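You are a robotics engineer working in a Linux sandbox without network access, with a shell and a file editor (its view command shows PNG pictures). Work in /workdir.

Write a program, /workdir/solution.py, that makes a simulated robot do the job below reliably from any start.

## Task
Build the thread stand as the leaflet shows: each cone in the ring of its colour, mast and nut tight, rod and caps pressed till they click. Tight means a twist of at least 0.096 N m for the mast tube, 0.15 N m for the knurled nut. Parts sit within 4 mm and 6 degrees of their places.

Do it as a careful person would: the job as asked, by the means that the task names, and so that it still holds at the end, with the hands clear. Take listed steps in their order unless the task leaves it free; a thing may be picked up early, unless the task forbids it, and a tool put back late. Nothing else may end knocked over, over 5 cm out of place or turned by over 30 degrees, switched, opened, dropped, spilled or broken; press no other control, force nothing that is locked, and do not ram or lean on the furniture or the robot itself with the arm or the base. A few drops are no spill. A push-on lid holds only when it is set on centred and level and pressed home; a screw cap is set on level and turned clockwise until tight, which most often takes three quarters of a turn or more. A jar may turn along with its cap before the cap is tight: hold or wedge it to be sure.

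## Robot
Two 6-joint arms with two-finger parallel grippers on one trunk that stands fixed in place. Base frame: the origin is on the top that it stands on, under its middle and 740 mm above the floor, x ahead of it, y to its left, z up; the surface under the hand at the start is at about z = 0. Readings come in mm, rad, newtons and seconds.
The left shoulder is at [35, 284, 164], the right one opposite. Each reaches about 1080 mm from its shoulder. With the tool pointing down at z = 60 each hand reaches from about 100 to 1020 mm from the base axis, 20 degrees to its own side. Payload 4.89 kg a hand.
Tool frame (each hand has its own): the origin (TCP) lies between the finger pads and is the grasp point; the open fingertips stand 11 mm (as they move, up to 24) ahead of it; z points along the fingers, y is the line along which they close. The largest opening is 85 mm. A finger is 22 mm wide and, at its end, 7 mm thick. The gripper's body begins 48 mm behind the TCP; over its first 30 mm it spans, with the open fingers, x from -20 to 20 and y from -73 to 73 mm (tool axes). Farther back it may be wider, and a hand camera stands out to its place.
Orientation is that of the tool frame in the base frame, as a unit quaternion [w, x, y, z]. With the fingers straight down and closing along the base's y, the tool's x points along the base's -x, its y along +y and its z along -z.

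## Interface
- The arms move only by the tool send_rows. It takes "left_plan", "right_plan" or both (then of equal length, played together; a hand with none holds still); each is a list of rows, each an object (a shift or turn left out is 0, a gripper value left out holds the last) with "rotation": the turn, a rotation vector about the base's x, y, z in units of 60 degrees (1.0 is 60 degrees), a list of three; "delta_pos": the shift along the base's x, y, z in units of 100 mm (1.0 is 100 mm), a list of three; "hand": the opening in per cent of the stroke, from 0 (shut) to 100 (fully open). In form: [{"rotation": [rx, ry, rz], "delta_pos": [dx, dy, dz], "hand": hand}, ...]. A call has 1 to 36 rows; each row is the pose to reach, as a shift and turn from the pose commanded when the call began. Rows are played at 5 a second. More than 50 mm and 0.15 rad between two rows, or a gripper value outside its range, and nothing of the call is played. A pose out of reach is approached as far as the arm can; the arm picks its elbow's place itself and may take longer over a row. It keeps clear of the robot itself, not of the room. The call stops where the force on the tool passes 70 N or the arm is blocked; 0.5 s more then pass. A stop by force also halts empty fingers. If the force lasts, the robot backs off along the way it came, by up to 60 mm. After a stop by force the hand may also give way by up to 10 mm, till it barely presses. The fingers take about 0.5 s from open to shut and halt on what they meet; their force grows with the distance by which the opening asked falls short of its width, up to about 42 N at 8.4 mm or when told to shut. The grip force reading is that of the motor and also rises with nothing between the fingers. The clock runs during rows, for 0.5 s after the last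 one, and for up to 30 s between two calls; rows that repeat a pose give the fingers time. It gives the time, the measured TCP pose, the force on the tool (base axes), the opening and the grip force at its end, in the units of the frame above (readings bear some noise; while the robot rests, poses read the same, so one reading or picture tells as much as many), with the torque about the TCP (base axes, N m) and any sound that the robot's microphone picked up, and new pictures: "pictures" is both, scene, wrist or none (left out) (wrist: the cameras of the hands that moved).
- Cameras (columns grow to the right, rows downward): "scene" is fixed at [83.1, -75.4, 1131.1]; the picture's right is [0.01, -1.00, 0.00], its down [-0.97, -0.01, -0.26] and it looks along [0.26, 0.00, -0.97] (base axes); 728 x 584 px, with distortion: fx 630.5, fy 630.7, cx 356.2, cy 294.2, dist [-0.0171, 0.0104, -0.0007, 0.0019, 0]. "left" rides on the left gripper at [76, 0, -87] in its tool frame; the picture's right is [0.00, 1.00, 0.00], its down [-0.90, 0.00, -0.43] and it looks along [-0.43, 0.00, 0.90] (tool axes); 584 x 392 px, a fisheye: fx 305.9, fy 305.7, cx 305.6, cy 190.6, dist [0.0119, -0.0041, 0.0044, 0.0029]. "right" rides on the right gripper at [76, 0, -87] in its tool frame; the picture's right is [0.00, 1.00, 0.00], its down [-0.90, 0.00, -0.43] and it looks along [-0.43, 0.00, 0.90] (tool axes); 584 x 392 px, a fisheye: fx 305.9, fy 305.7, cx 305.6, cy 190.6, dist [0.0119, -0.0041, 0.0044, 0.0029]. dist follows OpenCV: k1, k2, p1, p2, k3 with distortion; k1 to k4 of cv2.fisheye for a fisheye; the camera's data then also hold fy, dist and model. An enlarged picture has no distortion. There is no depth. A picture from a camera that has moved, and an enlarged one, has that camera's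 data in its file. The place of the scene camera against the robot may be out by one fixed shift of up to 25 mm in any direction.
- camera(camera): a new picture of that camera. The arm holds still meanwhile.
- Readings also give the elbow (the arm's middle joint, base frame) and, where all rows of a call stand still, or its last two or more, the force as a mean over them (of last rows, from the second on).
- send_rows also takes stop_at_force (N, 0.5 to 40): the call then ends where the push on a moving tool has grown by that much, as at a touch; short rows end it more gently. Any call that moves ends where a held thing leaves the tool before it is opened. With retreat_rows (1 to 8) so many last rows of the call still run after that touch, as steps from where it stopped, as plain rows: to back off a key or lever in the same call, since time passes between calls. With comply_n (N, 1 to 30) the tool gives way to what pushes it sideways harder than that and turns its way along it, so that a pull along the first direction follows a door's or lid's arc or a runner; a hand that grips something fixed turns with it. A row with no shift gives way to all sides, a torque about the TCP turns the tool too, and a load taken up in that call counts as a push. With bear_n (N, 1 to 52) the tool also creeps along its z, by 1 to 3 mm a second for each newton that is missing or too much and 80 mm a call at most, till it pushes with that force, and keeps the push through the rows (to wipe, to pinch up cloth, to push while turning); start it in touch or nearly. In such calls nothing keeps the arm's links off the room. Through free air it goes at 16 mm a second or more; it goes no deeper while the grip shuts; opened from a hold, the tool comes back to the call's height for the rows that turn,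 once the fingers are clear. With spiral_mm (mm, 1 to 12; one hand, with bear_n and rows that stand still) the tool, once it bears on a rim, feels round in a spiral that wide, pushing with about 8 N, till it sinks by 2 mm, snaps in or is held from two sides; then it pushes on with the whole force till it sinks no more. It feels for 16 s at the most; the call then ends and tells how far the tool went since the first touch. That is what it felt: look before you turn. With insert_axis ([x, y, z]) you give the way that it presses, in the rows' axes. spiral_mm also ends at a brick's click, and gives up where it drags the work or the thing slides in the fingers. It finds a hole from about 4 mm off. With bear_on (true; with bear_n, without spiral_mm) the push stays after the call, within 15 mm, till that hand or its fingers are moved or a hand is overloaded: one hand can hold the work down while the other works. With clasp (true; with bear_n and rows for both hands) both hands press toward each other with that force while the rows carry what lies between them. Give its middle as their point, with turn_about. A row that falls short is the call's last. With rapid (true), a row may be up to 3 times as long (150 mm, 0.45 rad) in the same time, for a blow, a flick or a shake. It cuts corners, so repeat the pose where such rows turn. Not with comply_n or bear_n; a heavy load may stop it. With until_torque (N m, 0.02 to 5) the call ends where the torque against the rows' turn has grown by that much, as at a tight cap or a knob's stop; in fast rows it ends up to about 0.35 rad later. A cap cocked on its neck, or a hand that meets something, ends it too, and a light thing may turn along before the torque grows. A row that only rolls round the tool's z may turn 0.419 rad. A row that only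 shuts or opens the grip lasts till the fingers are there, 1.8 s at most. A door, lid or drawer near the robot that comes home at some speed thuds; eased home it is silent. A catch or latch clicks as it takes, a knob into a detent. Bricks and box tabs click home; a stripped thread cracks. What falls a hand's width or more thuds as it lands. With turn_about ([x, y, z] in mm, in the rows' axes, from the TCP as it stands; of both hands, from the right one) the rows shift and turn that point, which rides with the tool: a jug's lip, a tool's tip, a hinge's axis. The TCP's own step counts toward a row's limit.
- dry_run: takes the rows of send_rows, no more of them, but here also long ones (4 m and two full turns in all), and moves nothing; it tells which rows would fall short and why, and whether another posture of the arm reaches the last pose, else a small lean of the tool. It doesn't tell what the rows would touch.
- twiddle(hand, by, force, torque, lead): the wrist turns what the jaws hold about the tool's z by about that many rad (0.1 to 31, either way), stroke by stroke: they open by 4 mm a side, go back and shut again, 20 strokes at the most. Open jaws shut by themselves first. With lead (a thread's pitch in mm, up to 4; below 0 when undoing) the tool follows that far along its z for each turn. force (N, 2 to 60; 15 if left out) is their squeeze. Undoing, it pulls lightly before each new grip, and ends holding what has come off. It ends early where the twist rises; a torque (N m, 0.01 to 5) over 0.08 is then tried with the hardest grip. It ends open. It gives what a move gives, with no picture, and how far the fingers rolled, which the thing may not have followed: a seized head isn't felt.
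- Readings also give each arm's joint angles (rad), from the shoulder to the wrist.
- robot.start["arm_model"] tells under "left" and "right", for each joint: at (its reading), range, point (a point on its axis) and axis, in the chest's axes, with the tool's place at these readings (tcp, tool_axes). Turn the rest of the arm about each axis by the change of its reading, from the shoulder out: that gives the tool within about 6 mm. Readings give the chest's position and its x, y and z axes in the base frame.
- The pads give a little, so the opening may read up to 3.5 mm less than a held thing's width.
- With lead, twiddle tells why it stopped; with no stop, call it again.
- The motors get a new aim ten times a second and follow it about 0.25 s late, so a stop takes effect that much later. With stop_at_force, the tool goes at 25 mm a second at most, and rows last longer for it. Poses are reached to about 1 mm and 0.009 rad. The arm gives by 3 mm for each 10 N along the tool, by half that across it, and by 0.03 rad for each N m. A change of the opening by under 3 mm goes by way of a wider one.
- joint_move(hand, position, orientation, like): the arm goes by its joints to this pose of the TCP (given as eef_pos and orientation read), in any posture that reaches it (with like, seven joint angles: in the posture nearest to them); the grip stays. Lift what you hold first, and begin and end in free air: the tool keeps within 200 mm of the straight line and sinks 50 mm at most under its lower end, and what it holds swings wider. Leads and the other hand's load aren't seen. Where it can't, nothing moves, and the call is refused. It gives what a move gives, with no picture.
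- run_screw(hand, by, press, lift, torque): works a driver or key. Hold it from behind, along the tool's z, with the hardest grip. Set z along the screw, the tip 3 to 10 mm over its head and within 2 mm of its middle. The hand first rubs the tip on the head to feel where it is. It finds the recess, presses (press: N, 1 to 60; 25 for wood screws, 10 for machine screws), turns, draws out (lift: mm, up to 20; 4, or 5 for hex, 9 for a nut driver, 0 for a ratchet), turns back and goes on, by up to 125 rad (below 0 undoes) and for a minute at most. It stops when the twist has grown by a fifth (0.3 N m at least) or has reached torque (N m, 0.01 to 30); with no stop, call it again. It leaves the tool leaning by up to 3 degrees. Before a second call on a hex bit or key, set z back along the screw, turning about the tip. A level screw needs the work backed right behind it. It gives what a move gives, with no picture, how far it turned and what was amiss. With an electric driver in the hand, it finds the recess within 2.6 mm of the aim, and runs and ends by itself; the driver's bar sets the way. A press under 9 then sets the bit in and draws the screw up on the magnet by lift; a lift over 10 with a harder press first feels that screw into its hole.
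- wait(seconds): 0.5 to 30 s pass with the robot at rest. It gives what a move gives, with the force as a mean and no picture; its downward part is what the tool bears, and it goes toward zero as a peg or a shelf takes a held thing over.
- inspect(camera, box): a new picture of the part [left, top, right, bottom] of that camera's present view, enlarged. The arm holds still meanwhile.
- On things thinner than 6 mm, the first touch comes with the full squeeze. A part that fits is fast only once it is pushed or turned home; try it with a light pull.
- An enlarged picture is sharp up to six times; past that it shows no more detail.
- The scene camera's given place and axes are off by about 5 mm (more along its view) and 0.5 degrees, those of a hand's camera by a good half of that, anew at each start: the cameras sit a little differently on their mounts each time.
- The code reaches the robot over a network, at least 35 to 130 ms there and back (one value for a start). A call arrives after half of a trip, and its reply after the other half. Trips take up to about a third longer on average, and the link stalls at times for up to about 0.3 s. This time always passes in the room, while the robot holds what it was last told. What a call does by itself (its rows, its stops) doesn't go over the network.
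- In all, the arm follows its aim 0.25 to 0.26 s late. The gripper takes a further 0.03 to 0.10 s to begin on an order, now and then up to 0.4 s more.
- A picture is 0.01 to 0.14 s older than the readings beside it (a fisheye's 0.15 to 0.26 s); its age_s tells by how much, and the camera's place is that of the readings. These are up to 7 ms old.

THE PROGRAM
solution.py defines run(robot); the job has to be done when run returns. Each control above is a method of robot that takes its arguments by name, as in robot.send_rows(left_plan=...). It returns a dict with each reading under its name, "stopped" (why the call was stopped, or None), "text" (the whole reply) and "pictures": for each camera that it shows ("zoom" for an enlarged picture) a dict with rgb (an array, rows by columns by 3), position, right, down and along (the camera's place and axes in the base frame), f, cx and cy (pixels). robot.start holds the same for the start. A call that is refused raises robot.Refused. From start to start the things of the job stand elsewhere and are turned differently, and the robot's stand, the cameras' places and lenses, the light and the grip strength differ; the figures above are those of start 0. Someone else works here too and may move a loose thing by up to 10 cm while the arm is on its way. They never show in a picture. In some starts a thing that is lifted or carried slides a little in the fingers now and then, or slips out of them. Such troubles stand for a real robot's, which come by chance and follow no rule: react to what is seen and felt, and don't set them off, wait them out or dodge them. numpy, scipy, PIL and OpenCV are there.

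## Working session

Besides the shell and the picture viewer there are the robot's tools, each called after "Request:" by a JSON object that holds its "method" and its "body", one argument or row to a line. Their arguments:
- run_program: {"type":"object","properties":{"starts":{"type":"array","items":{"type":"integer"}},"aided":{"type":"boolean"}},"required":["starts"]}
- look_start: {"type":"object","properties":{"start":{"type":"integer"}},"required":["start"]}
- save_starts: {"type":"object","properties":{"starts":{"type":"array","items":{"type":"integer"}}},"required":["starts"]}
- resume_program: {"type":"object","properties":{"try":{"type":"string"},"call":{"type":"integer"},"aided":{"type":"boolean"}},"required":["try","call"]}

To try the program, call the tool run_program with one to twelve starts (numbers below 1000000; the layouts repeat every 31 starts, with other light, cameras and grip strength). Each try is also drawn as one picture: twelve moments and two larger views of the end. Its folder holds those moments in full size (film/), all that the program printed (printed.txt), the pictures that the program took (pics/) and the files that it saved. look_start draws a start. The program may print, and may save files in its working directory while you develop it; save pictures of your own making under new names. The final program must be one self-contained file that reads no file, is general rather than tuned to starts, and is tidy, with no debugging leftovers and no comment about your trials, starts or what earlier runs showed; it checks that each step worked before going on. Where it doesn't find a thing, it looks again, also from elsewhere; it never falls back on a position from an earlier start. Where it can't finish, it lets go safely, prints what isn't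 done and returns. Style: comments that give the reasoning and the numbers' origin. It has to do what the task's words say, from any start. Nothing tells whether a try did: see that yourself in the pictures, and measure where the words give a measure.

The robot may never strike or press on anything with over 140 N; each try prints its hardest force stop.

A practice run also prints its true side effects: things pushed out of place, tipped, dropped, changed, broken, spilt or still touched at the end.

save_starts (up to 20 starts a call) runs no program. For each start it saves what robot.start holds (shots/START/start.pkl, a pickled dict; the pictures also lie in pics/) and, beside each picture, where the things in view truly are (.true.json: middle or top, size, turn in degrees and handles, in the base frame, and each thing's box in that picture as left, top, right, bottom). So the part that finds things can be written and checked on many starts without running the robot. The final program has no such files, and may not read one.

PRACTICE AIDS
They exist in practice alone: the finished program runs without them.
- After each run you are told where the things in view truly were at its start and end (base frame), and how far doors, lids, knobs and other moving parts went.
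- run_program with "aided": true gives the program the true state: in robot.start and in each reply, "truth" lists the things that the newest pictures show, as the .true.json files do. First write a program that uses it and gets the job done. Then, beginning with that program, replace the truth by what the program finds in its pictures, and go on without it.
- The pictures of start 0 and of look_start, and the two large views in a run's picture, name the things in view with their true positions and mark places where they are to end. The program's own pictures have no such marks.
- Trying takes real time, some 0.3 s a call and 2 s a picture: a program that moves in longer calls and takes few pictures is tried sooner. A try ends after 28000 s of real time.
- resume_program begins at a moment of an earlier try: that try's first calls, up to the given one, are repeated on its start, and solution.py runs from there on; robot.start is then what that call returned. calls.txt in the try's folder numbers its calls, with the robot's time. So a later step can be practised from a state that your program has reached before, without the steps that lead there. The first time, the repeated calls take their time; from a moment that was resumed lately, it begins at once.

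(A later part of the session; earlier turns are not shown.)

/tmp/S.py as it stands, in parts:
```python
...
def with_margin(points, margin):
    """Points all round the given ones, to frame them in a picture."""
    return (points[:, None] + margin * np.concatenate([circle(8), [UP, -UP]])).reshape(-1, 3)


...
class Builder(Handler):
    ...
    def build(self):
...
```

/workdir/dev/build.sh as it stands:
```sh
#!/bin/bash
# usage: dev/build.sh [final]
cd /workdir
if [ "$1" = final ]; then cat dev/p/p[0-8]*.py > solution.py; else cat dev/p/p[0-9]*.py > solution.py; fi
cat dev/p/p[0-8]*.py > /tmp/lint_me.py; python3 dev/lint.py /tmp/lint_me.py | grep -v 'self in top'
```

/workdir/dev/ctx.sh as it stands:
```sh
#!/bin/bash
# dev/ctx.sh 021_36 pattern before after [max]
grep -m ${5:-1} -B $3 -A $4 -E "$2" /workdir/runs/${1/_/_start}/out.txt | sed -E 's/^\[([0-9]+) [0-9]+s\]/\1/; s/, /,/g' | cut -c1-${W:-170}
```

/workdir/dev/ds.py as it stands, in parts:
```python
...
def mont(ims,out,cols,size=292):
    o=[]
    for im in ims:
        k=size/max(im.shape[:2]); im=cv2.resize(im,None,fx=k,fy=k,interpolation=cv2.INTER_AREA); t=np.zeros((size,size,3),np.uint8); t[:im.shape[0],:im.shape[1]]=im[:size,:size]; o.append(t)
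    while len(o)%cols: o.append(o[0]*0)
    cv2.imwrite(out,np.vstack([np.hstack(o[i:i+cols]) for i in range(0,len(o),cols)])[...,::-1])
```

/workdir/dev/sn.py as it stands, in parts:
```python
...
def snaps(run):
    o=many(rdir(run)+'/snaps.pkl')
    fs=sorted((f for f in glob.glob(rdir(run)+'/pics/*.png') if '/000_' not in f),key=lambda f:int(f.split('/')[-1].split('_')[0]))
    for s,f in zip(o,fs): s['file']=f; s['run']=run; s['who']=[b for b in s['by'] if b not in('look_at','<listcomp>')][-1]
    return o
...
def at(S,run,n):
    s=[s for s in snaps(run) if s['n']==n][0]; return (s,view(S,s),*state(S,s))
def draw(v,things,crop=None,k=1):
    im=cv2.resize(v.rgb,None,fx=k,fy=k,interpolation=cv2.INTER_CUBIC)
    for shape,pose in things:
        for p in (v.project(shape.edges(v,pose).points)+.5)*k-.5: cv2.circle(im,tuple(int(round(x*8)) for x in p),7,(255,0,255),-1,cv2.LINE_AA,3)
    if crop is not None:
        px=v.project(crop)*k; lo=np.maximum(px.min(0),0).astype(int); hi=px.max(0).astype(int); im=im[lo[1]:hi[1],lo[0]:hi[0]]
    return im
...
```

```bash
cd /workdir; export OMP_NUM_THREADS=1 OPENBLAS_NUM_THREADS=1; cp -r dev/p dev/p_036; dev/build.sh final; cp solution.py dev/final_036.py; W=170 dev/ctx.sh 036_126 "rod slipped" 6 22 1; tail -5 runs/036_start126/out.txt | cut -c1-200; python3 - <<'E'
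import sys; sys.path.insert(0,'dev')
from sn import *
for s in snaps('036_126'):
    if s['n']>140: print(s['n'],s['who'],[(t['centre'],t['yaw'],t['tilt']) for t in s['truth'] or [] if 'rod' in t['name']])
E
```

```text
long lines: []
146 plan_grasp rod right c1 lean3 open26 direct=True 
150 pin_down rod[468,-196,70] t1 m0.85 d[-1.4,0.5,0.8] 
150 plan_grasp rod right c0 lean1 open26 direct=True 
154 approach F8 free short[-0.2,-0.4,0.0] F[-0.2,-0.2,-0.2] 
156 close_on rod w5.7 off[-0.3,-0.4,0.1] F[0.4,0.0,0.0] 
160 HEARD thud Fz -0.2 0.1
setback: the rod slipped out of the fingers
165 take_in cap[336,-50,17] t1 m0.93; guide[449,-43,12] t0 m0.90; pad[455,328,14] t1 m0.88; nut[205,65,8] t5 m0.87; holder[396,-181,27] t0 m0.85; rod[528,239,9] t89 m0.82
165 search missing ['holder'] (cpu 8)
165 plan_grasp None 
165 plan_grasp None 
165 plan_grasp None 
165 plan_grasp None 
165 plan_grasp None 
165 plan_grasp None 
165 plan_grasp None 
165 plan_grasp None 
165 plan_makeshift None 
165 plan_makeshift None 
165 plan_makeshift None 
165 plan_makeshift None 
165 plan_makeshift None 
165 plan_makeshift None 
165 plan_makeshift None 
165 plan_makeshift None 
setback: no hand can get at the rod
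172 take_in cap[336,-48,17] t2 m0.94; guide[448,-41,13] t0 m0.87; rod[528,241,7] t89 m0.83; nut[207,66,10] t4 m0.78; pad[194,328,14] t15 m0.78; pad[342,326,21] t13 m0.73;
172 search missing ['holder'] (cpu 8)
172 plan_grasp None 
  File "solution.py", line 2385, in persist
    raise Trouble('twelve attempts failed')
<run_path>.Trouble: twelve attempts failed

[210 673s] END wall 1172 cpu 408
141 inspect_seat []
146 look_again []
150 take []
165 search []
172 search []
177 search []
181 search []
185 search []
190 search []
194 search []
198 search []
202 search []
206 search []
210 search []
```

```bash
cd /workdir; export OMP_NUM_THREADS=1 OPENBLAS_NUM_THREADS=1; python3 - <<'E'
import sys; sys.path.insert(0,'dev')
from sn import *
S=build(); ims=[]
for n in (172,177):
    s,v,b,h=at(S,'036_126',n)
    ims.append(draw(v,[],crop=S.with_margin(np.array([[528,239,9.]]),120),k=3))
mont(ims,'/tmp/m.png',2,600)
E
sed -n 1,200p dev/p/p7b*
```

```text
# ------------------------------------------------------ picking up and setting down

# The part's width between the fingers, and how low on the part they reach. The
# first grip leaves the part free to go on its pin; a second one, round the
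# foot, serves to turn a part that has fallen on its head, or to pull one clear.
Grip = namedtuple('Grip', 'width lowest')
GRIPS = {MAST: [Grip(18.3, 125)], PAD: [Grip(55.3, 3)], HOLDER: [Grip(39, 15), Grip(41, -6)],
         **{cone: [Grip(46.5, 60), Grip(54, 15)] for cone in CONES.values()}, CAP: [Grip(17.5, 5), Grip(35.5, -9)],
         ROD: [Grip(5.7, 99)], GUIDE: [Grip(26, 3)], NUT: [Grip(26.2, 4.5), Grip(26.2, -16)]}
LET_GO = 12.0  # how far the fingers open to let go

Grasp = namedtuple('Grasp', 'cost hand pose approach width opening direct makeshift')
Seating = namedtuple('Seating', 'cost place hover')
Resting = namedtuple('Resting', 'cost pose')


def tool_on(grip, yaws, lean=0.0, depth=11.0):
    """Tool poses in the part's frame, leaning off its axis (camera upward if positive).

    The axis crosses the fingers, 11 mm to either side, at `depth` behind their tips.
    """
    axes = about(2, yaws) @ about(1, lean) @ FINGERS_DOWN
    height = grip.lowest + depth * abs(np.cos(lean)) + 11 * abs(np.sin(lean))
    return frame(UP * height - axes[..., 2] * (fingertip(grip.width) - depth), axes)


def meets_palm(kind, tool, width):
    """Whether the part would meet more of the gripper than its fingers."""
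    balls = hand_balls(width)
    balls = balls[balls[:, 2] < -30]
    return gap(carry(tool[None], balls[:, :3]), balls[:, 3], Part(kind, frame()).solids)[0] < 0


def release_height(kind, tools):
    """The spindle's tip must not reach the palm, so pads and holders slide down the last bit by themselves."""
    return np.maximum(tools[..., 2, 3], SPINDLE_TOP - PALM + 5 if kind in (PAD, HOLDER) else -np.inf)


class Handler(Scout):
    """Plans grasps from which a part can be put in place, and carries them out."""

    def __init__(self, robot):
        super().__init__(robot)
        self.barred = []  # (hand, berth of the other, pose) that the robot has refused in the present step

    def least_room(self, hand, stages, opening, solids):
        """For each of several ways, given as poses stage by stage, the room at its narrowest stage."""
        least = np.full(len(stages[0]), np.inf)
        for poses in stages:
            open_ = least > 0
            if open_.any():
                least[open_] = np.minimum(least[open_], self.room(hand, poses[open_], opening, solids))
        return least

    def strain(self, hand, poses):
        """Cost of poses with the arm stretched, swung towards the other or far rolled; endless near a barred one."""
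        joints = joints_for(hand.side, poses)[0]
        cost = np.maximum([0.9 - joints[:, 2], joints[:, 0] - 0.9, np.abs(joints[:, 5]) - 1.2], 0).T @ [40, 40, 8]
        for barred_hand, berth, pose in self.barred:
            if (barred_hand, berth) == (hand, self.arrangement.berth):
                apart = np.linalg.inv(pose) @ poses
                cost[(norm(apart[:, :3, 3]) < 20) & (norm(turn_of(apart[:, :3, :3])) < 0.2)] = np.inf
        return cost

    def plan_seating(self, hand, kind, hold, width, things):
        """The best place and turn of the hand for putting a part, held so, on its pin; or None."""
        places, solids = self.stand.free_places(kind), things + self.bench.surfaces() + self.parked(hand.other)
        count = 4 if kind is GUIDE else 24
        spun = frame(axes=about(2, np.arange(count) * 2 * np.pi / count)) @ np.linalg.inv(hold)
        home = np.concatenate([self.stand.at(place, SEATS[kind].home) @ spun for place in places])
        above = shifted(home, UP * (self.stand.top() + 20 - SEATS[kind].home))
        home[:, 2, 3] = release_height(kind, home)
        # Hovering 45 mm aside, the camera sees the pin past the part.
        hover = shifted(above, -45 * unit((home[:, :3, 0] + home[:, :3, 2]) * [1, 1, 0]))
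        room = self.least_room(hand, [home, (2 * home + above) / 3, above, hover], width + LET_GO, solids)
        cost = 0.5 * self.effort(hand, hover) + self.strain(hand, home) + 2 * np.maximum(12 - room, 0)
        cost = np.where(room > 1.5, cost, np.inf)
        best = np.argmin(cost)
        return Seating(cost[best], places[best // count], hover[best]) if cost[best] < np.inf else None

    def free_spots(self, part):
        """Level places with room all round, near a part and easy to reach."""
        cells = level_grid(self.bench.middle[:2], (300, 510), 30, 0).reshape(-1, 3)
        cells[:, 2] = self.bench.level(cells)
        solids = self.obstacles(without=part) + [self.stand.plate()]
        room = gap(cells[:, None] + 8 * UP, np.array([part.kind.sprawl]), solids, 80.0)
        from_arms = norm(np.abs(cells[:, :2]) - SHOULDER[:2])
        cost = norm(cells - part.middle) / 12 + np.abs(from_arms - 400) / 6 - room
        usable = self.bench.holds(cells, part.kind.sprawl + 30) & (room > 20) & (from_arms > 280)
        order = [i for i in np.argsort(cost) if usable[i] and self.bench.even(cells[i], part.kind.radius + 10)]
        return cells[order[:40:4]]

    def plan_resting(self, hand, kind, hold, width, spots, things):
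        """The best pose for setting a part, held so, down on one of the spots.

        It should stand, or lean so little that it rocks upright; failing that it is laid flat.
        From a makeshift grip it is put down as it was found.
        """
        upright, solids = np.linalg.inv(hold), things + self.parked(hand.other)
        lean, hinge = angle_between(upright[:3, 2], -UP), unit(np.cross(upright[:3, 2], -UP))
        tilts = np.unique(np.maximum(lean - np.array([1.15, 0.9, 0.6]), 0))
        tilts = [] if kind in (MAST, ROD) else [tilt for tilt in tilts if tilt < 0.45 or kind.height < 50]
        ways = [(tilt, frame(axes=rotation(tilt * hinge)) @ upright) for tilt in tilts + [np.pi / 2] * int(lean > 0.7)]
        if hand.held and hand.makeshift is not None:
            ways = [(0.0, frame(axes=hand.makeshift))]
        for tilt, tool in ways:
            points = carry(tool @ hold, kind.points)
            bottom = min(points[:, 2].min(), lowest(tool[None], width)[0] - 1)
            if points[:, 2].min() - bottom > 13 or not len(spots):
                continue
            spun = frame(axes=about(2, np.arange(16) * np.pi / 8)) @ shifted(tool, -np.r_[points.mean(0)[:2], bottom])
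            poses = np.concatenate([shifted(spun, spot) for spot in spots])
            room = self.least_room(hand, [poses, shifted(poses, -60 * poses[:, :3, 2]), shifted(poses, 70 * UP),
                                          shifted(poses, 140 * UP)], width + LET_GO, solids)
            cost = (0.5 * self.effort(hand, poses) + self.strain(hand, poses) + 0.1 * np.arange(len(poses))
                    + np.where(room > 5, np.maximum(25 - room, 0), np.inf))
            if cost.min() < np.inf:
                return Resting(60 * tilt, poses[np.argmin(cost)])
        return None

    def sequel(self, hand, kind, hold, width, for_pin, spots, things):
        """What a grip is good for: its extra cost, and whether the part can go straight to its pin."""
        if for_pin and self.plan_seating(hand, kind, hold, width, things):
            return 0.0, True
        resting = self.plan_resting(hand, kind, hold, width, spots, things)
        return resting.cost if resting else np.inf, False

    def rate_grasps(self, hand, kind, poses, width, opening, solids):
        """Costs of grasp poses, endless where there is no room, and the poses from which they are approached."""
        # The approach begins above all loose parts; mast and rod have to leave their blocks straight upward.
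        back = np.minimum((OVER_ALL + 12 - lowest(poses, opening)) / poses[:, 2, 2], -60)[:, None] * poses[:, :3, 2]
        stages = [shifted(poses, share * back) for share in (0, 0.15, 0.35, 0.6, 1)]
        lifted = [shifted(poses, 45 * UP)] if kind in (MAST, ROD) else []
        room = self.least_room(hand, stages + lifted, opening, solids)
        if room.max() < 2.5:
            return np.full(len(poses), np.inf), stages[-1]
        ground = np.min([self.room(hand, poses, spread, self.bench.surfaces())
                         for spread in (width, min(opening + 5, WIDEST))], 0)
        cost = (0.4 * self.effort(hand, stages[-1]) + self.strain(hand, poses) + 2 * np.maximum(12 - room, 0)
                + 8 * np.maximum(0.5 - ground, 0) + 30 * np.abs(poses[:, 2, 1]))
        return np.where((room > 2.5) & (ground > -1.5), cost, np.inf), stages[-1]

    def plan_makeshift(self, part, hands):
        """Any grip at all on a part that has got into a corner, only to carry it into the open; or None."""
        kind, points, options, best = part.kind, carry(part.pose, part.kind.points), [], None
        solids = {hand: self.obstacles() + self.parked(hand.other) for hand in hands if not part.in_block}
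        turns = about(2, np.arange(24) * np.pi / 12)
        for height in np.linspace(0, kind.height, int(kind.height / 30) + 3)[1:-1]:
            centre = carry(part.pose, UP * height)[0]
            bands = [local[np.abs(local[:, 0]) < 12, 1] for local in (points - centre) @ turns]  # between the fingers
            least = min(map(np.ptp, bands))
            options += [(1.5 * (np.ptp(band) - least) + abs(height - kind.height / 2) / 2, np.ptp(band), turn,
                         centre + turn[:, 1] * (band.min() + band.max()) / 2)
                        for band, turn in zip(bands, turns) if np.ptp(band) < min(2 * least, 70)]
        leans, rolls, depths = np.array(list(itertools.product(
            np.arange(-3, 4) * 0.28, np.arange(-2, 3) * 0.25, (2, 6, 11)))).T
        options.sort(key=lambda option: option[0])
        for (fixed_cost, width, turn, between), hand in itertools.product(options, solids):
            if best and fixed_cost > best.cost - 25:
                break
            axes, opening = turn @ about(0, rolls) @ about(1, leans) @ FINGERS_DOWN, width + 13
            poses = frame(between - axes[..., 2] * (fingertip(width) - depths)[:, None], axes)
            cost, approaches = self.rate_grasps(hand, kind, poses, width, opening, solids[hand])
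            cost += fixed_cost + 2 * (11 - depths)
            i = np.argmin(cost)
            if cost[i] < (best.cost if best else np.inf):
                best = Grasp(cost[i], hand, poses[i], approaches[i], width, opening, False, True)
        return best

    def plan_grasp(self, part, hands, for_pin):
        """The best grasp of a loose part, or None. If it is not direct, the part has to be set down again."""
        kind, best = part.kind, None
        count = 4 if kind is GUIDE else 16 if kind is HOLDER else 24
        yaws = np.arange(count) * 2 * np.pi / count
        on_one_rib = 8 * (kind is HOLDER) * (np.arange(count) % 2 == 0)
        spots, things = self.free_spots(part), self.obstacles(without=part)
        solids = {hand: things + self.parked(hand.other) for hand in hands}
        leans = (np.arange(-3, 4) if kind is GUIDE else np.r_[-6, -3:10]) * np.pi / 12
        options = sorted((35 * abs(lean) + 20 * number + (11 - depth) + 2.5 * (9 - play), number, lean, depth, play)
                         for number in range(len(GRIPS[kind])) for lean in leans for play in (9, 4)
                         for depth in ((11, 5) if lean else (11,)) if number or lean < 1.6)
        sequels = {}
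        for (fixed_cost, number, lean, depth, play), hand in itertools.product(options, hands):
            if best and fixed_cost > best.cost:
                break
            grip = GRIPS[kind][number]
            opening, tools = grip.width + 2 * play + 2, tool_on(grip, yaws, lean, depth)
            steep = (part.pose @ tools)[:, 2, 2] < -0.55
            if not steep.any() or (grip.lowest < 0 and lean < 1.6) or meets_palm(kind, tools[0], grip.width):
                continue
            poses = part.pose @ tools[steep]
            cost, approaches = self.rate_grasps(hand, kind, poses, grip.width, opening, solids[hand])
            cost += fixed_cost + on_one_rib[steep]
            i = np.argmin(cost)
            if cost[i] >= (best.cost if best else np.inf):
                continue
            if (hand, number, lean) not in sequels:
                # The nut is turned by the wrist, so it has to be held squarely.
                fit_for_pin = for_pin and not number and lean > -0.6 and not (kind is NUT and lean)
                sequels[hand, number, lean] = self.sequel(hand, kind, np.linalg.inv(poses[i]) @ part.pose, grip.width,
```

View /tmp/m.png

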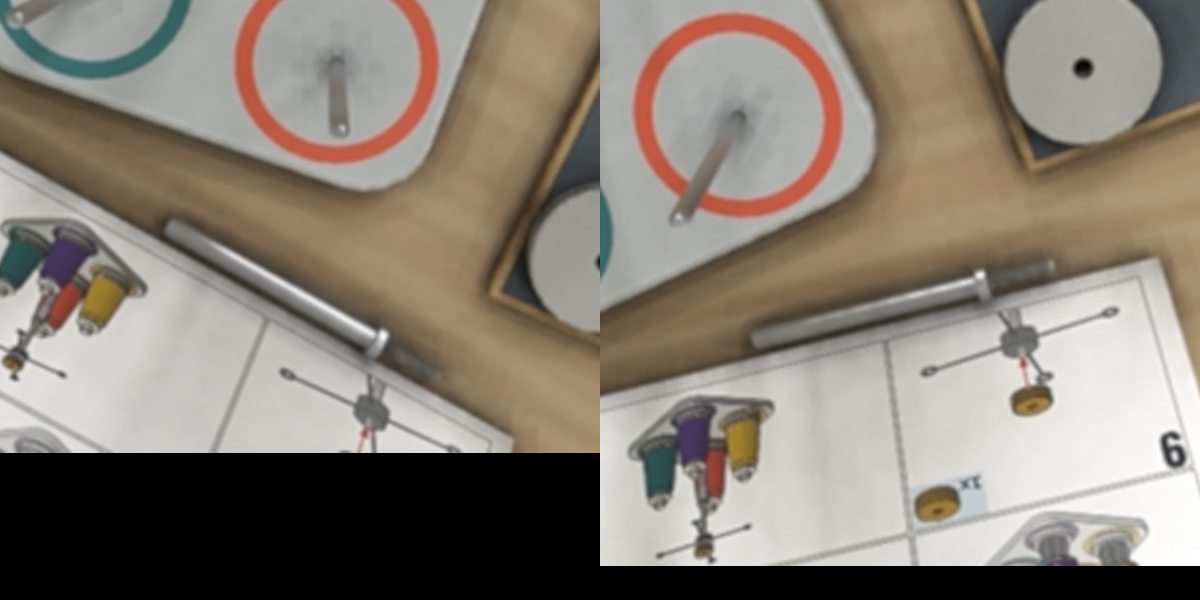

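```bash
cd /workdir; cmp solution.py dev/final_036.py && grep -c "" solution.py && grep -n "_log\|pickle\|open(" solution.py | head
```

```text
2457
```

Request:
{"method": "run_program", "body": {
  "starts": [226,227,228,229,230,231,232,233,234,235,236,237]
}}

```text
start 226: the program ran to its end; ended at 1651 s after 994 calls; force stops 0; side effects: none; picture: runs/037_start226/film.png
truly, at the start (base frame, mm): thread stand base middle [284.0, -74.0, 71.0], turned 78.0 degrees; felt pad middle [265.0, 196.0, 14.0], turned 15.0 degrees; cone holder middle [368.0, -546.0, 19.0], turned 160.0 degrees; thread cone middle [259.0, 89.0, 58.0], turned -141.0 degrees; felt pad middle [576.0, 380.0, 6.0], turned -142.0 degrees; cone holder middle [195.0, -422.0, 19.0], turned 132.0 degrees; thread cone middle [615.0, 207.0, 50.0], turned -56.0 degrees; felt pad middle [428.0, 93.0, 14.0], turned 149.0 degrees; cone holder middle [581.0, -428.0, 19.0], turned -65.0 degrees; thread cone middle [140.0, 282.0, 50.0], turned 176.0 degrees; felt pad middle [320.0, 448.0, 6.0], turned 22.0 degrees; cone holder middle [395.0, -463.0, 27.0], turned -29.0 degrees; thread cone middle [462.0, 203.0, 58.0], turned -73.0 degrees; thread guide middle [119.0, -281.0, 8.0], turned -80.0 degrees; spool cap middle [139.0, -504.0, 9.0], turned -151.0 degrees; spool cap middle [412.0, -385.0, 17.0], turned 19.0 degrees
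truly, at the end (base frame, mm): thread stand base middle [285.0, -74.0, 71.0], turned 78.0 degrees; felt pad middle [248.0, -17.0, 22.0], turned -10.0 degrees; cone holder middle [228.0, -111.0, 47.0], turned -118.0 degrees; thread cone middle [227.0, -111.0, 78.0], turned -94.0 degrees; felt pad middle [322.0, -132.0, 22.0], turned 167.0 degrees; cone holder middle [321.0, -131.0, 47.0], turned 121.0 degrees; thread cone middle [248.0, -17.0, 78.0], turned -126.0 degrees; felt pad middle [341.0, -38.0, 22.0], turned 141.0 degrees; thread cone middle [321.0, -132.0, 78.0], turned 158.0 degrees; felt pad middle [228.0, -111.0, 22.0], turned 3.0 degrees; cone holder middle [247.0, -17.0, 47.0], turned 18.0 degrees; thread cone middle [342.0, -36.0, 78.0], turned -101.0 degrees; thread guide middle [284.0, -75.0, 245.0], turned 168.0 degrees; spool cap middle [248.0, -17.0, 138.0], turned -59.0 degrees; spool cap middle [342.0, -38.0, 138.0], turned 66.0 degrees; spool cap middle [227.0, -111.0, 138.0], turned -180.0 degrees
mast is in place
pad is in place
pad is in place
pad is in place
pad is in place
holder is in place
holder is in place
holder is in place
holder is in place
teal cone is in place
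purple cone is in place
red cone is in place
yellow cone is in place
cap is in place
cap is in place
cap is in place
cap is in place
rod is in place
setback: the guide is not to be made out in the fingers
setback: the guide is not to be made out in the fingers
guide is in place
nut is in place
The thread stand is built.

start 227: the program ran to its end; ended at 1751 s after 1054 calls; force stops 0; side effects: none; picture: runs/037_start227/film.png
truly, at the start (base frame, mm): thread stand base middle [427.0, -160.0, 71.0], turned -92.0 degrees; felt pad middle [278.0, 123.0, 14.0], turned -8.0 degrees; cone holder middle [349.0, -679.0, 19.0], turned 13.0 degrees; thread cone middle [380.0, 25.0, 58.0], turned -172.0 degrees; felt pad middle [265.0, -104.0, 6.0], turned 112.0 degrees; cone holder middle [147.0, -282.0, 19.0], turned -178.0 degrees; thread cone middle [325.0, 350.0, 50.0], turned -163.0 degrees; felt pad middle [381.0, 129.0, 14.0], turned -152.0 degrees; cone holder middle [540.0, -676.0, 19.0], turned 176.0 degrees; thread cone middle [273.0, 325.0, 23.0], turned 23.0 degrees; felt pad middle [563.0, 168.0, 6.0], turned -158.0 degrees; cone holder middle [289.0, -216.0, 19.0], turned -16.0 degrees; thread cone middle [121.0, 41.0, 23.0], turned 84.0 degrees; thread guide middle [384.0, -355.0, 16.0], turned -76.0 degrees; spool cap middle [182.0, -222.0, 9.0], turned -175.0 degrees; spool cap middle [416.0, -571.0, 17.0], turned -146.0 degrees
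truly, at the end (base frame, mm): thread stand base middle [427.0, -160.0, 71.0], turned -92.0 degrees; felt pad middle [476.0, -113.0, 22.0], turned 17.0 degrees; thread cone middle [476.0, -114.0, 78.0], turned 166.0 degrees; felt pad middle [381.0, -110.0, 22.0], turned 77.0 degrees; cone holder middle [379.0, -110.0, 47.0], turned -153.0 degrees; thread cone middle [473.0, -209.0, 78.0], turned 149.0 degrees; felt pad middle [474.0, -209.0, 22.0], turned -164.0 degrees; thread cone middle [380.0, -111.0, 78.0], turned -44.0 degrees; felt pad middle [378.0, -206.0, 22.0], turned 170.0 degrees; cone holder middle [378.0, -206.0, 47.0], turned -108.0 degrees; thread cone middle [378.0, -207.0, 78.0], turned 127.0 degrees; thread guide middle [427.0, -160.0, 245.0], turned -91.0 degrees; spool cap middle [377.0, -207.0, 138.0], turned 170.0 degrees; spool cap middle [473.0, -209.0, 138.0], turned -91.0 degrees; spool cap middle [476.0, -113.0, 138.0], turned 6.0 degrees; spool cap middle [380.0, -111.0, 138.0], turned 127.0 degrees
mast is in place
setback: the pad slipped out of the fingers
pad is in place
setback: the pad is no longer where it was
pad is in place
pad is in place
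pad is in place
setback: the holder slipped out of the fingers
holder is in place
holder is in place
holder is in place
holder is in place
red cone is in place
teal cone is in place
setback: the purple cone slipped out of the fingers
purple cone is in place
yellow cone is in place
cap is in place
cap is in place
cap is in place
cap is in place
rod is in place
guide is in place
nut is in place
The thread stand is built.

start 228: the program ran to its end; ended at 1418 s after 933 calls; force stops 0; side effects: none; picture: runs/037_start228/film.png
truly, at the start (base frame, mm): thread stand base middle [327.0, 121.0, 71.0], turned -175.0 degrees; felt pad middle [313.0, 445.0, 14.0], turned -145.0 degrees; cone holder middle [414.0, -220.0, 27.0], turned 24.0 degrees; thread cone middle [515.0, 575.0, 54.0], turned -33.0 degrees; felt pad middle [373.0, 291.0, 14.0], turned 126.0 degrees; cone holder middle [576.0, -306.0, 19.0], turned -96.0 degrees; thread cone middle [247.0, 279.0, 58.0], turned 97.0 degrees; felt pad middle [296.0, 542.0, 14.0], turned -172.0 degrees; cone holder middle [355.0, -376.0, 19.0], turned 49.0 degrees; thread cone middle [500.0, 410.0, 58.0], turned -121.0 degrees; felt pad middle [95.0, 199.0, 6.0], turned 150.0 degrees; cone holder middle [335.0, -129.0, 27.0], turned 5.0 degrees; thread cone middle [465.0, 322.0, 58.0], turned 90.0 degrees; thread guide middle [447.0, -88.0, 16.0], turned 90.0 degrees; spool cap middle [268.0, -148.0, 17.0], turned 116.0 degrees; spool cap middle [179.0, 98.0, 9.0], turned 178.0 degrees
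truly, at the end (base frame, mm): thread stand base middle [327.0, 121.0, 71.0], turned -175.0 degrees; felt pad middle [379.0, 77.0, 22.0], turned 157.0 degrees; cone holder middle [284.0, 69.0, 47.0], turned 49.0 degrees; thread cone middle [379.0, 77.0, 78.0], turned -89.0 degrees; felt pad middle [372.0, 172.0, 22.0], turned 115.0 degrees; cone holder middle [275.0, 165.0, 47.0], turned -55.0 degrees; thread cone middle [284.0, 69.0, 78.0], turned 29.0 degrees; felt pad middle [276.0, 166.0, 22.0], turned 109.0 degrees; cone holder middle [371.0, 173.0, 47.0], turned 109.0 degrees; thread cone middle [371.0, 173.0, 78.0], turned -111.0 degrees; felt pad middle [283.0, 69.0, 22.0], turned 153.0 degrees; thread cone middle [275.0, 165.0, 78.0], turned 58.0 degrees; thread guide middle [328.0, 121.0, 245.0], turned 94.0 degrees; spool cap middle [379.0, 77.0, 138.0], turned 135.0 degrees; spool cap middle [283.0, 69.0, 138.0], turned -176.0 degrees; spool cap middle [371.0, 173.0, 138.0], turned 100.0 degrees
mast is in place
pad is in place
pad is in place
pad is in place
pad is in place
holder is in place
holder is in place
holder is in place
holder is in place
purple cone is in place
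yellow cone is in place
red cone is in place
teal cone is in place
cap is in place
cap is in place
cap is in place
cap is in place
rod is in place
guide is in place
nut is in place
The thread stand is built.

start 229: the program ran to its end; ended at 1587 s after 1050 calls; force stops 0; side effects: none; picture: runs/037_start229/film.png
truly, at the start (base frame, mm): thread stand base middle [356.0, 47.0, 71.0], turned 169.0 degrees; felt pad middle [263.0, 425.0, 14.0], turned -134.0 degrees; cone holder middle [370.0, -98.0, 23.0], turned -2.0 degrees; thread cone middle [422.0, 403.0, 58.0], turned -4.0 degrees; felt pad middle [291.0, 213.0, 14.0], turned -139.0 degrees; cone holder middle [649.0, -370.0, 19.0], turned 81.0 degrees; thread cone middle [175.0, 501.0, 50.0], turned 175.0 degrees; felt pad middle [215.0, 332.0, 12.0], turned -10.0 degrees; cone holder middle [375.0, -305.0, 27.0], turned 106.0 degrees; thread cone middle [150.0, 237.0, 50.0], turned 75.0 degrees; felt pad middle [569.0, 470.0, 6.0], turned 65.0 degrees; cone holder middle [345.0, -404.0, 27.0], turned 128.0 degrees; thread cone middle [557.0, 378.0, 50.0], turned 175.0 degrees; thread guide middle [360.0, -197.0, 16.0], turned -90.0 degrees; spool cap middle [168.0, 19.0, 9.0], turned 1.0 degrees; spool cap middle [229.0, -391.0, 17.0], turned -1.0 degrees
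truly, at the end (base frame, mm): thread stand base middle [356.0, 47.0, 71.0], turned 169.0 degrees; felt pad middle [300.0, 9.0, 22.0], turned 143.0 degrees; cone holder middle [393.0, -9.0, 47.0], turned 5.0 degrees; thread cone middle [391.0, -9.0, 78.0], turned -61.0 degrees; felt pad middle [318.0, 104.0, 22.0], turned -147.0 degrees; thread cone middle [300.0, 10.0, 78.0], turned 80.0 degrees; felt pad middle [393.0, -10.0, 22.0], turned -64.0 degrees; cone holder middle [299.0, 10.0, 47.0], turned 154.0 degrees; thread cone middle [412.0, 85.0, 78.0], turned 74.0 degrees; felt pad middle [412.0, 84.0, 22.0], turned 21.0 degrees; cone holder middle [412.0, 85.0, 47.0], turned -161.0 degrees; thread cone middle [319.0, 104.0, 78.0], turned 130.0 degrees; thread guide middle [355.0, 47.0, 245.0], turned -102.0 degrees; spool cap middle [299.0, 9.0, 138.0], turned 16.0 degrees; spool cap middle [413.0, 84.0, 138.0], turned 56.0 degrees; spool cap middle [393.0, -10.0, 138.0], turned 133.0 degrees
mast is in place
pad is in place
pad is in place
setback: the fingers shut to 49 mm, not on the pad
pad is in place
pad is in place
holder is in place
holder is in place
holder is in place
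holder is in place
purple cone is in place
red cone is in place
setback: the teal cone has moved between two pictures
teal cone is in place
yellow cone is in place
cap is in place
cap is in place
cap is in place
cap is in place
rod is in place
guide is in place
nut is in place
The thread stand is built.

start 230: the program ran to its end; ended at 1533 s after 984 calls; force stops 0; side effects: none; picture: runs/037_start230/film.png
truly, at the start (base frame, mm): thread stand base middle [401.0, 42.0, 71.0], turned -84.0 degrees; felt pad middle [373.0, 338.0, 14.0], turned -167.0 degrees; cone holder middle [345.0, -343.0, 27.0], turned 141.0 degrees; thread cone middle [494.0, 517.0, 50.0], turned -122.0 degrees; felt pad middle [601.0, 343.0, 6.0], turned -45.0 degrees; cone holder middle [300.0, -232.0, 27.0], turned -8.0 degrees; thread cone middle [484.0, 199.0, 58.0], turned 146.0 degrees; felt pad middle [187.0, 254.0, 6.0], turned -97.0 degrees; cone holder middle [174.0, -177.0, 19.0], turned -146.0 degrees; thread cone middle [283.0, 484.0, 55.0], turned 92.0 degrees; cone holder middle [276.0, -352.0, 27.0], turned -11.0 degrees; thread cone middle [112.0, 108.0, 50.0], turned 24.0 degrees; thread guide middle [447.0, -188.0, 16.0], turned 90.0 degrees; spool cap middle [165.0, -26.0, 9.0], turned -123.0 degrees; spool cap middle [369.0, -417.0, 14.0], turned -81.0 degrees; spool cap middle [114.0, -283.0, 9.0], turned -121.0 degrees
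truly, at the end (base frame, mm): thread stand base middle [400.0, 42.0, 71.0], turned -84.0 degrees; felt pad middle [454.0, -1.0, 22.0], turned -180.0 degrees; cone holder middle [443.0, 95.0, 47.0], turned -162.0 degrees; thread cone middle [443.0, 95.0, 78.0], turned -146.0 degrees; felt pad middle [443.0, 95.0, 22.0], turned -89.0 degrees; cone holder middle [453.0, 0.0, 47.0], turned -9.0 degrees; thread cone middle [454.0, -1.0, 78.0], turned 121.0 degrees; felt pad middle [357.0, -11.0, 22.0], turned -135.0 degrees; cone holder middle [357.0, -10.0, 47.0], turned -146.0 degrees; thread cone middle [348.0, 84.0, 78.0], turned 20.0 degrees; felt pad middle [348.0, 85.0, 22.0], turned 82.0 degrees; cone holder middle [347.0, 85.0, 47.0], turned 46.0 degrees; thread cone middle [358.0, -11.0, 78.0], turned 28.0 degrees; thread guide middle [400.0, 42.0, 245.0], turned 95.0 degrees; spool cap middle [348.0, 85.0, 138.0], turned -129.0 degrees; spool cap middle [443.0, 95.0, 138.0], turned 6.0 degrees
mast is in place
pad is in place
setback: the fingers shut to 48 mm, not on the pad
pad is in place
pad is in place
pad is in place
holder is in place
holder is in place
holder is in place
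holder is in place
red cone is in place
purple cone is in place
teal cone is in place
setback: the yellow cone slipped out of the fingers
yellow cone is in place
cap is in place
cap is in place
cap is in place
cap is in place
rod is in place
guide is in place
nut is in place
The thread stand is built.

start 231: the program ran to its end; ended at 1464 s after 917 calls; force stops 0; side effects: none; picture: runs/037_start231/film.png
truly, at the start (base frame, mm): thread stand base middle [374.0, 118.0, 71.0], turned -93.0 degrees; felt pad middle [367.0, 300.0, 14.0], turned -128.0 degrees; cone holder middle [229.0, 192.0, 19.0], turned 118.0 degrees; thread cone middle [349.0, 392.0, 58.0], turned -14.0 degrees; felt pad middle [208.0, 434.0, 11.0], turned -31.0 degrees; cone holder middle [609.0, -177.0, 19.0], turned -162.0 degrees; thread cone middle [618.0, 515.0, 50.0], turned -30.0 degrees; felt pad middle [174.0, 564.0, 6.0], turned -60.0 degrees; cone holder middle [334.0, -379.0, 19.0], turned 74.0 degrees; thread cone middle [384.0, 555.0, 58.0], turned -2.0 degrees; felt pad middle [265.0, 263.0, 12.0], turned 4.0 degrees; cone holder middle [235.0, -189.0, 27.0], turned 170.0 degrees; thread cone middle [539.0, 443.0, 54.0], turned 95.0 degrees; thread guide middle [447.0, -88.0, 16.0], turned 90.0 degrees; spool cap middle [134.0, -276.0, 9.0], turned -71.0 degrees; spool cap middle [98.0, -181.0, 9.0], turned 68.0 degrees
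truly, at the end (base frame, mm): thread stand base middle [373.0, 118.0, 71.0], turned -93.0 degrees; felt pad middle [328.0, 169.0, 22.0], turned -156.0 degrees; cone holder middle [327.0, 168.0, 47.0], turned 117.0 degrees; thread cone middle [424.0, 164.0, 78.0], turned -51.0 degrees; felt pad middle [423.0, 164.0, 22.0], turned -72.0 degrees; thread cone middle [419.0, 68.0, 78.0], turned -97.0 degrees; felt pad middle [419.0, 68.0, 22.0], turned -177.0 degrees; cone holder middle [423.0, 163.0, 47.0], turned 132.0 degrees; thread cone middle [327.0, 168.0, 78.0], turned -79.0 degrees; felt pad middle [324.0, 73.0, 22.0], turned -9.0 degrees; cone holder middle [324.0, 73.0, 47.0], turned -170.0 degrees; thread cone middle [323.0, 73.0, 78.0], turned 80.0 degrees; thread guide middle [374.0, 119.0, 245.0], turned 87.0 degrees; spool cap middle [419.0, 68.0, 138.0], turned -47.0 degrees; spool cap middle [328.0, 168.0, 138.0], turned 47.0 degrees; spool cap middle [424.0, 164.0, 138.0], turned -72.0 degrees
mast is in place
pad is in place
pad is in place
pad is in place
pad is in place
holder is in place
holder is in place
holder is in place
holder is in place
red cone is in place
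yellow cone is in place
teal cone is in place
purple cone is in place
cap is in place
cap is in place
setback: the fingers shut to 10 mm, not on the cap
cap is in place
cap is in place
rod is in place
guide is in place
nut is in place
The thread stand is built.

start 232: the program ran to its end; ended at 1444 s after 959 calls; force stops 0; side effects: none; picture: runs/037_start232/film.png
truly, at the start (base frame, mm): thread stand base middle [341.0, 121.0, 71.0], turned -91.0 degrees; felt pad middle [435.0, 273.0, 14.0], turned -77.0 degrees; cone holder middle [220.0, -342.0, 19.0], turned -130.0 degrees; thread cone middle [667.0, 414.0, 50.0], turned 141.0 degrees; felt pad middle [476.0, 642.0, 6.0], turned 121.0 degrees; cone holder middle [528.0, -340.0, 19.0], turned 9.0 degrees; thread cone middle [274.0, 633.0, 50.0], turned -131.0 degrees; felt pad middle [95.0, 202.0, 6.0], turned 42.0 degrees; cone holder middle [565.0, -150.0, 19.0], turned 19.0 degrees; thread cone middle [199.0, 430.0, 54.0], turned -68.0 degrees; felt pad middle [193.0, 226.0, 6.0], turned 87.0 degrees; cone holder middle [614.0, -272.0, 19.0], turned 175.0 degrees; thread cone middle [480.0, 379.0, 58.0], turned 26.0 degrees; thread guide middle [447.0, -88.0, 16.0], turned 90.0 degrees; spool cap middle [281.0, -5.0, 15.0], turned -176.0 degrees; spool cap middle [123.0, -265.0, 9.0], turned 61.0 degrees
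truly, at the end (base frame, mm): thread stand base middle [341.0, 121.0, 71.0], turned -91.0 degrees; felt pad middle [294.0, 170.0, 22.0], turned -91.0 degrees; cone holder middle [390.0, 169.0, 47.0], turned -121.0 degrees; thread cone middle [390.0, 169.0, 78.0], turned 98.0 degrees; felt pad middle [388.0, 72.0, 22.0], turned -27.0 degrees; thread cone middle [389.0, 72.0, 78.0], turned 132.0 degrees; felt pad middle [292.0, 74.0, 22.0], turned 38.0 degrees; cone holder middle [389.0, 72.0, 47.0], turned 29.0 degrees; thread cone middle [292.0, 170.0, 78.0], turned -139.0 degrees; felt pad middle [390.0, 169.0, 22.0], turned 90.0 degrees; cone holder middle [292.0, 73.0, 47.0], turned -136.0 degrees; thread cone middle [292.0, 73.0, 78.0], turned -25.0 degrees; thread guide middle [341.0, 121.0, 245.0], turned 90.0 degrees; spool cap middle [292.0, 74.0, 138.0], turned -167.0 degrees; spool cap middle [294.0, 170.0, 138.0], turned 31.0 degrees; spool cap middle [390.0, 168.0, 138.0], turned -31.0 degrees
mast is in place
pad is in place
pad is in place
pad is in place
setback: the pad is no longer where it was
pad is in place
holder is in place
holder is in place
holder is in place
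holder is in place
teal cone is in place
purple cone is in place
red cone is in place
yellow cone is in place
cap is in place
cap is in place
cap is in place
cap is in place
rod is in place
guide is in place
nut is in place
The thread stand is built.

start 233: the program ran to its end; ended at 1419 s after 903 calls; force stops 0; side effects: none; picture: runs/037_start233/film.png
truly, at the start (base frame, mm): thread stand base middle [400.0, 123.0, 71.0], turned -101.0 degrees; felt pad middle [222.0, 414.0, 14.0], turned -107.0 degrees; cone holder middle [253.0, -23.0, 27.0], turned 99.0 degrees; thread cone middle [310.0, 444.0, 58.0], turned -159.0 degrees; felt pad middle [607.0, 426.0, 6.0], turned 115.0 degrees; cone holder middle [277.0, -129.0, 27.0], turned 126.0 degrees; thread cone middle [176.0, 497.0, 50.0], turned 74.0 degrees; felt pad middle [380.0, 568.0, 13.0], turned 83.0 degrees; cone holder middle [147.0, 44.0, 19.0], turned -48.0 degrees; thread cone middle [565.0, 593.0, 50.0], turned -162.0 degrees; felt pad middle [319.0, 279.0, 14.0], turned -16.0 degrees; thread cone middle [442.0, 286.0, 58.0], turned -10.0 degrees; thread guide middle [447.0, -88.0, 16.0], turned 90.0 degrees; spool cap middle [349.0, -402.0, 9.0], turned -17.0 degrees; spool cap middle [163.0, -332.0, 9.0], turned 134.0 degrees; spool cap middle [123.0, -241.0, 9.0], turned 134.0 degrees
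truly, at the end (base frame, mm): thread stand base middle [400.0, 122.0, 71.0], turned -101.0 degrees; felt pad middle [344.0, 85.0, 22.0], turned -178.0 degrees; cone holder middle [343.0, 85.0, 47.0], turned 125.0 degrees; thread cone middle [458.0, 161.0, 78.0], turned 133.0 degrees; felt pad middle [455.0, 161.0, 22.0], turned 94.0 degrees; cone holder middle [457.0, 161.0, 47.0], turned 139.0 degrees; thread cone middle [438.0, 66.0, 78.0], turned -22.0 degrees; felt pad middle [438.0, 67.0, 22.0], turned -11.0 degrees; cone holder middle [437.0, 66.0, 47.0], turned -25.0 degrees; thread cone middle [361.0, 179.0, 78.0], turned 153.0 degrees; felt pad middle [362.0, 178.0, 22.0], turned -26.0 degrees; thread cone middle [345.0, 84.0, 78.0], turned -18.0 degrees; thread guide middle [399.0, 123.0, 245.0], turned 79.0 degrees; spool cap middle [362.0, 179.0, 138.0], turned 60.0 degrees; spool cap middle [456.0, 161.0, 138.0], turned 79.0 degrees; spool cap middle [344.0, 84.0, 138.0], turned 156.0 degrees
mast is in place
pad is in place
pad is in place
pad is in place
pad is in place
holder is in place
holder is in place
holder is in place
holder is in place
purple cone is in place
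yellow cone is in place
teal cone is in place
red cone is in place
cap is in place
cap is in place
cap is in place
cap is in place
rod is in place
guide is in place
nut is in place
The thread stand is built.

start 234: the program ran to its end; ended at 1441 s after 906 calls; force stops 0; side effects: none; picture: runs/037_start234/film.png
truly, at the start (base frame, mm): thread stand base middle [383.0, 131.0, 71.0], turned -145.0 degrees; felt pad middle [334.0, 410.0, 14.0], turned -122.0 degrees; cone holder middle [347.0, -49.0, 27.0], turned 90.0 degrees; thread cone middle [418.0, 511.0, 58.0], turned -178.0 degrees; felt pad middle [332.0, 501.0, 14.0], turned 52.0 degrees; cone holder middle [361.0, -276.0, 27.0], turned 74.0 degrees; thread cone middle [567.0, 404.0, 50.0], turned -47.0 degrees; felt pad middle [240.0, 549.0, 14.0], turned 131.0 degrees; cone holder middle [133.0, -289.0, 19.0], turned 51.0 degrees; thread cone middle [157.0, 269.0, 50.0], turned 170.0 degrees; felt pad middle [240.0, 437.0, 14.0], turned 63.0 degrees; cone holder middle [564.0, -167.0, 19.0], turned 51.0 degrees; thread cone middle [581.0, 592.0, 50.0], turned -180.0 degrees; thread guide middle [447.0, -88.0, 16.0], turned 90.0 degrees; spool cap middle [246.0, -209.0, 17.0], turned -144.0 degrees; spool cap middle [106.0, 30.0, 9.0], turned 123.0 degrees
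truly, at the end (base frame, mm): thread stand base middle [383.0, 131.0, 71.0], turned -144.0 degrees; felt pad middle [316.0, 142.0, 22.0], turned -170.0 degrees; cone holder middle [372.0, 64.0, 47.0], turned 95.0 degrees; thread cone middle [450.0, 120.0, 78.0], turned 137.0 degrees; felt pad middle [394.0, 198.0, 22.0], turned -12.0 degrees; cone holder middle [317.0, 142.0, 47.0], turned 111.0 degrees; thread cone middle [371.0, 63.0, 78.0], turned -99.0 degrees; felt pad middle [372.0, 63.0, 22.0], turned 32.0 degrees; cone holder middle [395.0, 198.0, 47.0], turned -9.0 degrees; thread cone middle [394.0, 197.0, 78.0], turned -150.0 degrees; felt pad middle [449.0, 119.0, 22.0], turned 3.0 degrees; cone holder middle [450.0, 119.0, 47.0], turned 65.0 degrees; thread cone middle [316.0, 142.0, 78.0], turned 162.0 degrees; thread guide middle [383.0, 131.0, 245.0], turned 125.0 degrees; spool cap middle [450.0, 120.0, 138.0], turned -123.0 degrees; spool cap middle [372.0, 64.0, 138.0], turned 138.0 degrees
mast is in place
pad is in place
pad is in place
pad is in place
pad is in place
holder is in place
holder is in place
holder is in place
holder is in place
teal cone is in place
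red cone is in place
purple cone is in place
yellow cone is in place
cap is in place
cap is in place
cap is in place
cap is in place
rod is in place
guide is in place
nut is in place
The thread stand is built.

start 235: the program ran to its end; ended at 1612 s after 987 calls; force stops 0; side effects: none; picture: runs/037_start235/film.png
truly, at the start (base frame, mm): thread stand base middle [376.0, 46.0, 71.0], turned -95.0 degrees; felt pad middle [443.0, 524.0, 6.0], turned -19.0 degrees; cone holder middle [156.0, -243.0, 19.0], turned 84.0 degrees; thread cone middle [574.0, 395.0, 23.0], turned 82.0 degrees; felt pad middle [313.0, 234.0, 14.0], turned 157.0 degrees; cone holder middle [134.0, -41.0, 19.0], turned 145.0 degrees; thread cone middle [421.0, 248.0, 58.0], turned 171.0 degrees; felt pad middle [369.0, 378.0, 14.0], turned 53.0 degrees; cone holder middle [213.0, -328.0, 25.0], turned -59.0 degrees; thread cone middle [168.0, 322.0, 50.0], turned -170.0 degrees; felt pad middle [272.0, 526.0, 6.0], turned 121.0 degrees; cone holder middle [346.0, -332.0, 27.0], turned 136.0 degrees; thread cone middle [213.0, 94.0, 50.0], turned -21.0 degrees; thread guide middle [426.0, -171.0, 16.0], turned -102.0 degrees; spool cap middle [312.0, -118.0, 17.0], turned -59.0 degrees; spool cap middle [263.0, -190.0, 17.0], turned -82.0 degrees
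truly, at the end (base frame, mm): thread stand base middle [376.0, 44.0, 71.0], turned -95.0 degrees; felt pad middle [324.0, 2.0, 22.0], turned -95.0 degrees; cone holder middle [331.0, 96.0, 47.0], turned 101.0 degrees; thread cone middle [428.0, 87.0, 78.0], turned -53.0 degrees; felt pad middle [332.0, 97.0, 22.0], turned 136.0 degrees; cone holder middle [420.0, -8.0, 47.0], turned 113.0 degrees; thread cone middle [420.0, -9.0, 78.0], turned 137.0 degrees; felt pad middle [427.0, 89.0, 22.0], turned 18.0 degrees; thread cone middle [332.0, 96.0, 78.0], turned 157.0 degrees; felt pad middle [419.0, -8.0, 22.0], turned 22.0 degrees; thread cone middle [324.0, 1.0, 78.0], turned 17.0 degrees; thread guide middle [376.0, 45.0, 245.0], turned -95.0 degrees; spool cap middle [324.0, 1.0, 138.0], turned -65.0 degrees; spool cap middle [419.0, -7.0, 138.0], turned -67.0 degrees; spool cap middle [332.0, 96.0, 138.0], turned 76.0 degrees; spool cap middle [428.0, 88.0, 138.0], turned -106.0 degrees
mast is in place
pad is in place
pad is in place
pad is in place
pad is in place
holder is in place
holder is in place
holder is in place
holder is in place
purple cone is in place
teal cone is in place
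yellow cone is in place
red cone is in place
cap is in place
cap is in place
cap is in place
cap is in place
rod is in place
guide is in place
nut is in place
The thread stand is built.

start 236: the program ran to its end; ended at 1584 s after 1017 calls; force stops 0; side effects: none; picture: runs/037_start236/film.png
truly, at the start (base frame, mm): thread stand base middle [267.0, -67.0, 71.0], turned -161.0 degrees; felt pad middle [485.0, 321.0, 14.0], turned -154.0 degrees; cone holder middle [343.0, -301.0, 27.0], turned -101.0 degrees; thread cone middle [430.0, 464.0, 50.0], turned -164.0 degrees; felt pad middle [347.0, 123.0, 14.0], turned 30.0 degrees; cone holder middle [279.0, -491.0, 27.0], turned 178.0 degrees; thread cone middle [493.0, 219.0, 58.0], turned -35.0 degrees; felt pad middle [140.0, 160.0, 6.0], turned -167.0 degrees; cone holder middle [278.0, -395.0, 27.0], turned -28.0 degrees; thread cone middle [346.0, 450.0, 50.0], turned 87.0 degrees; felt pad middle [215.0, 274.0, 12.0], turned -128.0 degrees; cone holder middle [336.0, -607.0, 19.0], turned -144.0 degrees; thread cone middle [465.0, 122.0, 58.0], turned 90.0 degrees; thread guide middle [447.0, -288.0, 16.0], turned 90.0 degrees; spool cap middle [491.0, -83.0, 9.0], turned -86.0 degrees; spool cap middle [201.0, -358.0, 9.0], turned 156.0 degrees
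truly, at the end (base frame, mm): thread stand base middle [267.0, -68.0, 71.0], turned -161.0 degrees; felt pad middle [206.0, -39.0, 22.0], turned 167.0 degrees; thread cone middle [329.0, -97.0, 78.0], turned 121.0 degrees; felt pad middle [296.0, -7.0, 22.0], turned 24.0 degrees; thread cone middle [237.0, -129.0, 78.0], turned -16.0 degrees; felt pad middle [329.0, -97.0, 22.0], turned -173.0 degrees; thread cone middle [298.0, -7.0, 78.0], turned 1.0 degrees; felt pad middle [239.0, -129.0, 22.0], turned -151.0 degrees; thread cone middle [206.0, -38.0, 78.0], turned 94.0 degrees; thread guide middle [267.0, -68.0, 245.0], turned 108.0 degrees; spool cap middle [296.0, -6.0, 138.0], turned -99.0 degrees; spool cap middle [238.0, -129.0, 138.0], turned -155.0 degrees; spool cap middle [328.0, -97.0, 138.0], turned -68.0 degrees; spool cap middle [206.0, -38.0, 138.0], turned -166.0 degrees; mast tube middle [267.0, -68.0, 91.0], turned 155.0 degrees; mast rod middle [267.0, -68.0, 202.0], turned 138.0 degrees
mast is in place
pad is in place
pad is in place
pad is in place
pad is in place
holder is in place
holder is in place
holder is in place
holder is in place
teal cone is in place
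purple cone is in place
red cone is in place
yellow cone is in place
cap is in place
cap is in place
cap is in place
cap is in place
rod is in place
guide is in place
nut is in place
The thread stand is built.

start 237: the program ran to its end; ended at 1506 s after 998 calls; force stops 0; side effects: none; picture: runs/037_start237/film.png
truly, at the start (base frame, mm): thread stand base middle [368.0, -176.0, 71.0], turned -91.0 degrees; felt pad middle [160.0, 174.0, 6.0], turned 63.0 degrees; cone holder middle [174.0, -148.0, 19.0], turned 49.0 degrees; thread cone middle [374.0, 60.0, 58.0], turned -130.0 degrees; felt pad middle [161.0, -27.0, 6.0], turned 151.0 degrees; cone holder middle [382.0, -662.0, 19.0], turned 142.0 degrees; thread cone middle [439.0, 347.0, 50.0], turned -85.0 degrees; felt pad middle [452.0, 189.0, 14.0], turned 97.0 degrees; cone holder middle [243.0, -603.0, 27.0], turned 6.0 degrees; thread cone middle [612.0, 219.0, 50.0], turned -86.0 degrees; felt pad middle [483.0, -33.0, 12.0], turned 12.0 degrees; cone holder middle [326.0, -584.0, 27.0], turned 140.0 degrees; thread cone middle [460.0, 87.0, 58.0], turned -87.0 degrees; thread guide middle [447.0, -388.0, 16.0], turned 90.0 degrees; spool cap middle [142.0, -542.0, 9.0], turned -103.0 degrees; spool cap middle [108.0, -225.0, 9.0], turned -141.0 degrees
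truly, at the end (base frame, mm): thread stand base middle [368.0, -175.0, 71.0], turned -91.0 degrees; felt pad middle [415.0, -224.0, 22.0], turned 67.0 degrees; cone holder middle [320.0, -126.0, 47.0], turned 29.0 degrees; thread cone middle [417.0, -128.0, 78.0], turned -154.0 degrees; felt pad middle [416.0, -128.0, 22.0], turned -179.0 degrees; thread cone middle [415.0, -224.0, 78.0], turned -149.0 degrees; felt pad middle [320.0, -222.0, 22.0], turned 86.0 degrees; thread cone middle [320.0, -127.0, 78.0], turned -127.0 degrees; felt pad middle [320.0, -127.0, 22.0], turned -4.0 degrees; thread cone middle [319.0, -223.0, 78.0], turned -162.0 degrees; thread guide middle [368.0, -176.0, 245.0], turned 90.0 degrees; spool cap middle [415.0, -224.0, 138.0], turned -8.0 degrees; spool cap middle [320.0, -127.0, 138.0], turned -143.0 degrees; spool cap middle [319.0, -223.0, 138.0], turned -8.0 degrees; spool cap middle [416.0, -128.0, 138.0], turned 19.0 degrees; mast tube middle [368.0, -175.0, 91.0], turned 145.0 degrees
mast is in place
pad is in place
pad is in place
pad is in place
pad is in place
holder is in place
holder is in place
holder is in place
holder is in place
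red cone is in place
teal cone is in place
purple cone is in place
yellow cone is in place
cap is in place
cap is in place
cap is in place
cap is in place
rod is in place
guide is in place
nut is in place
The thread stand is built.
```

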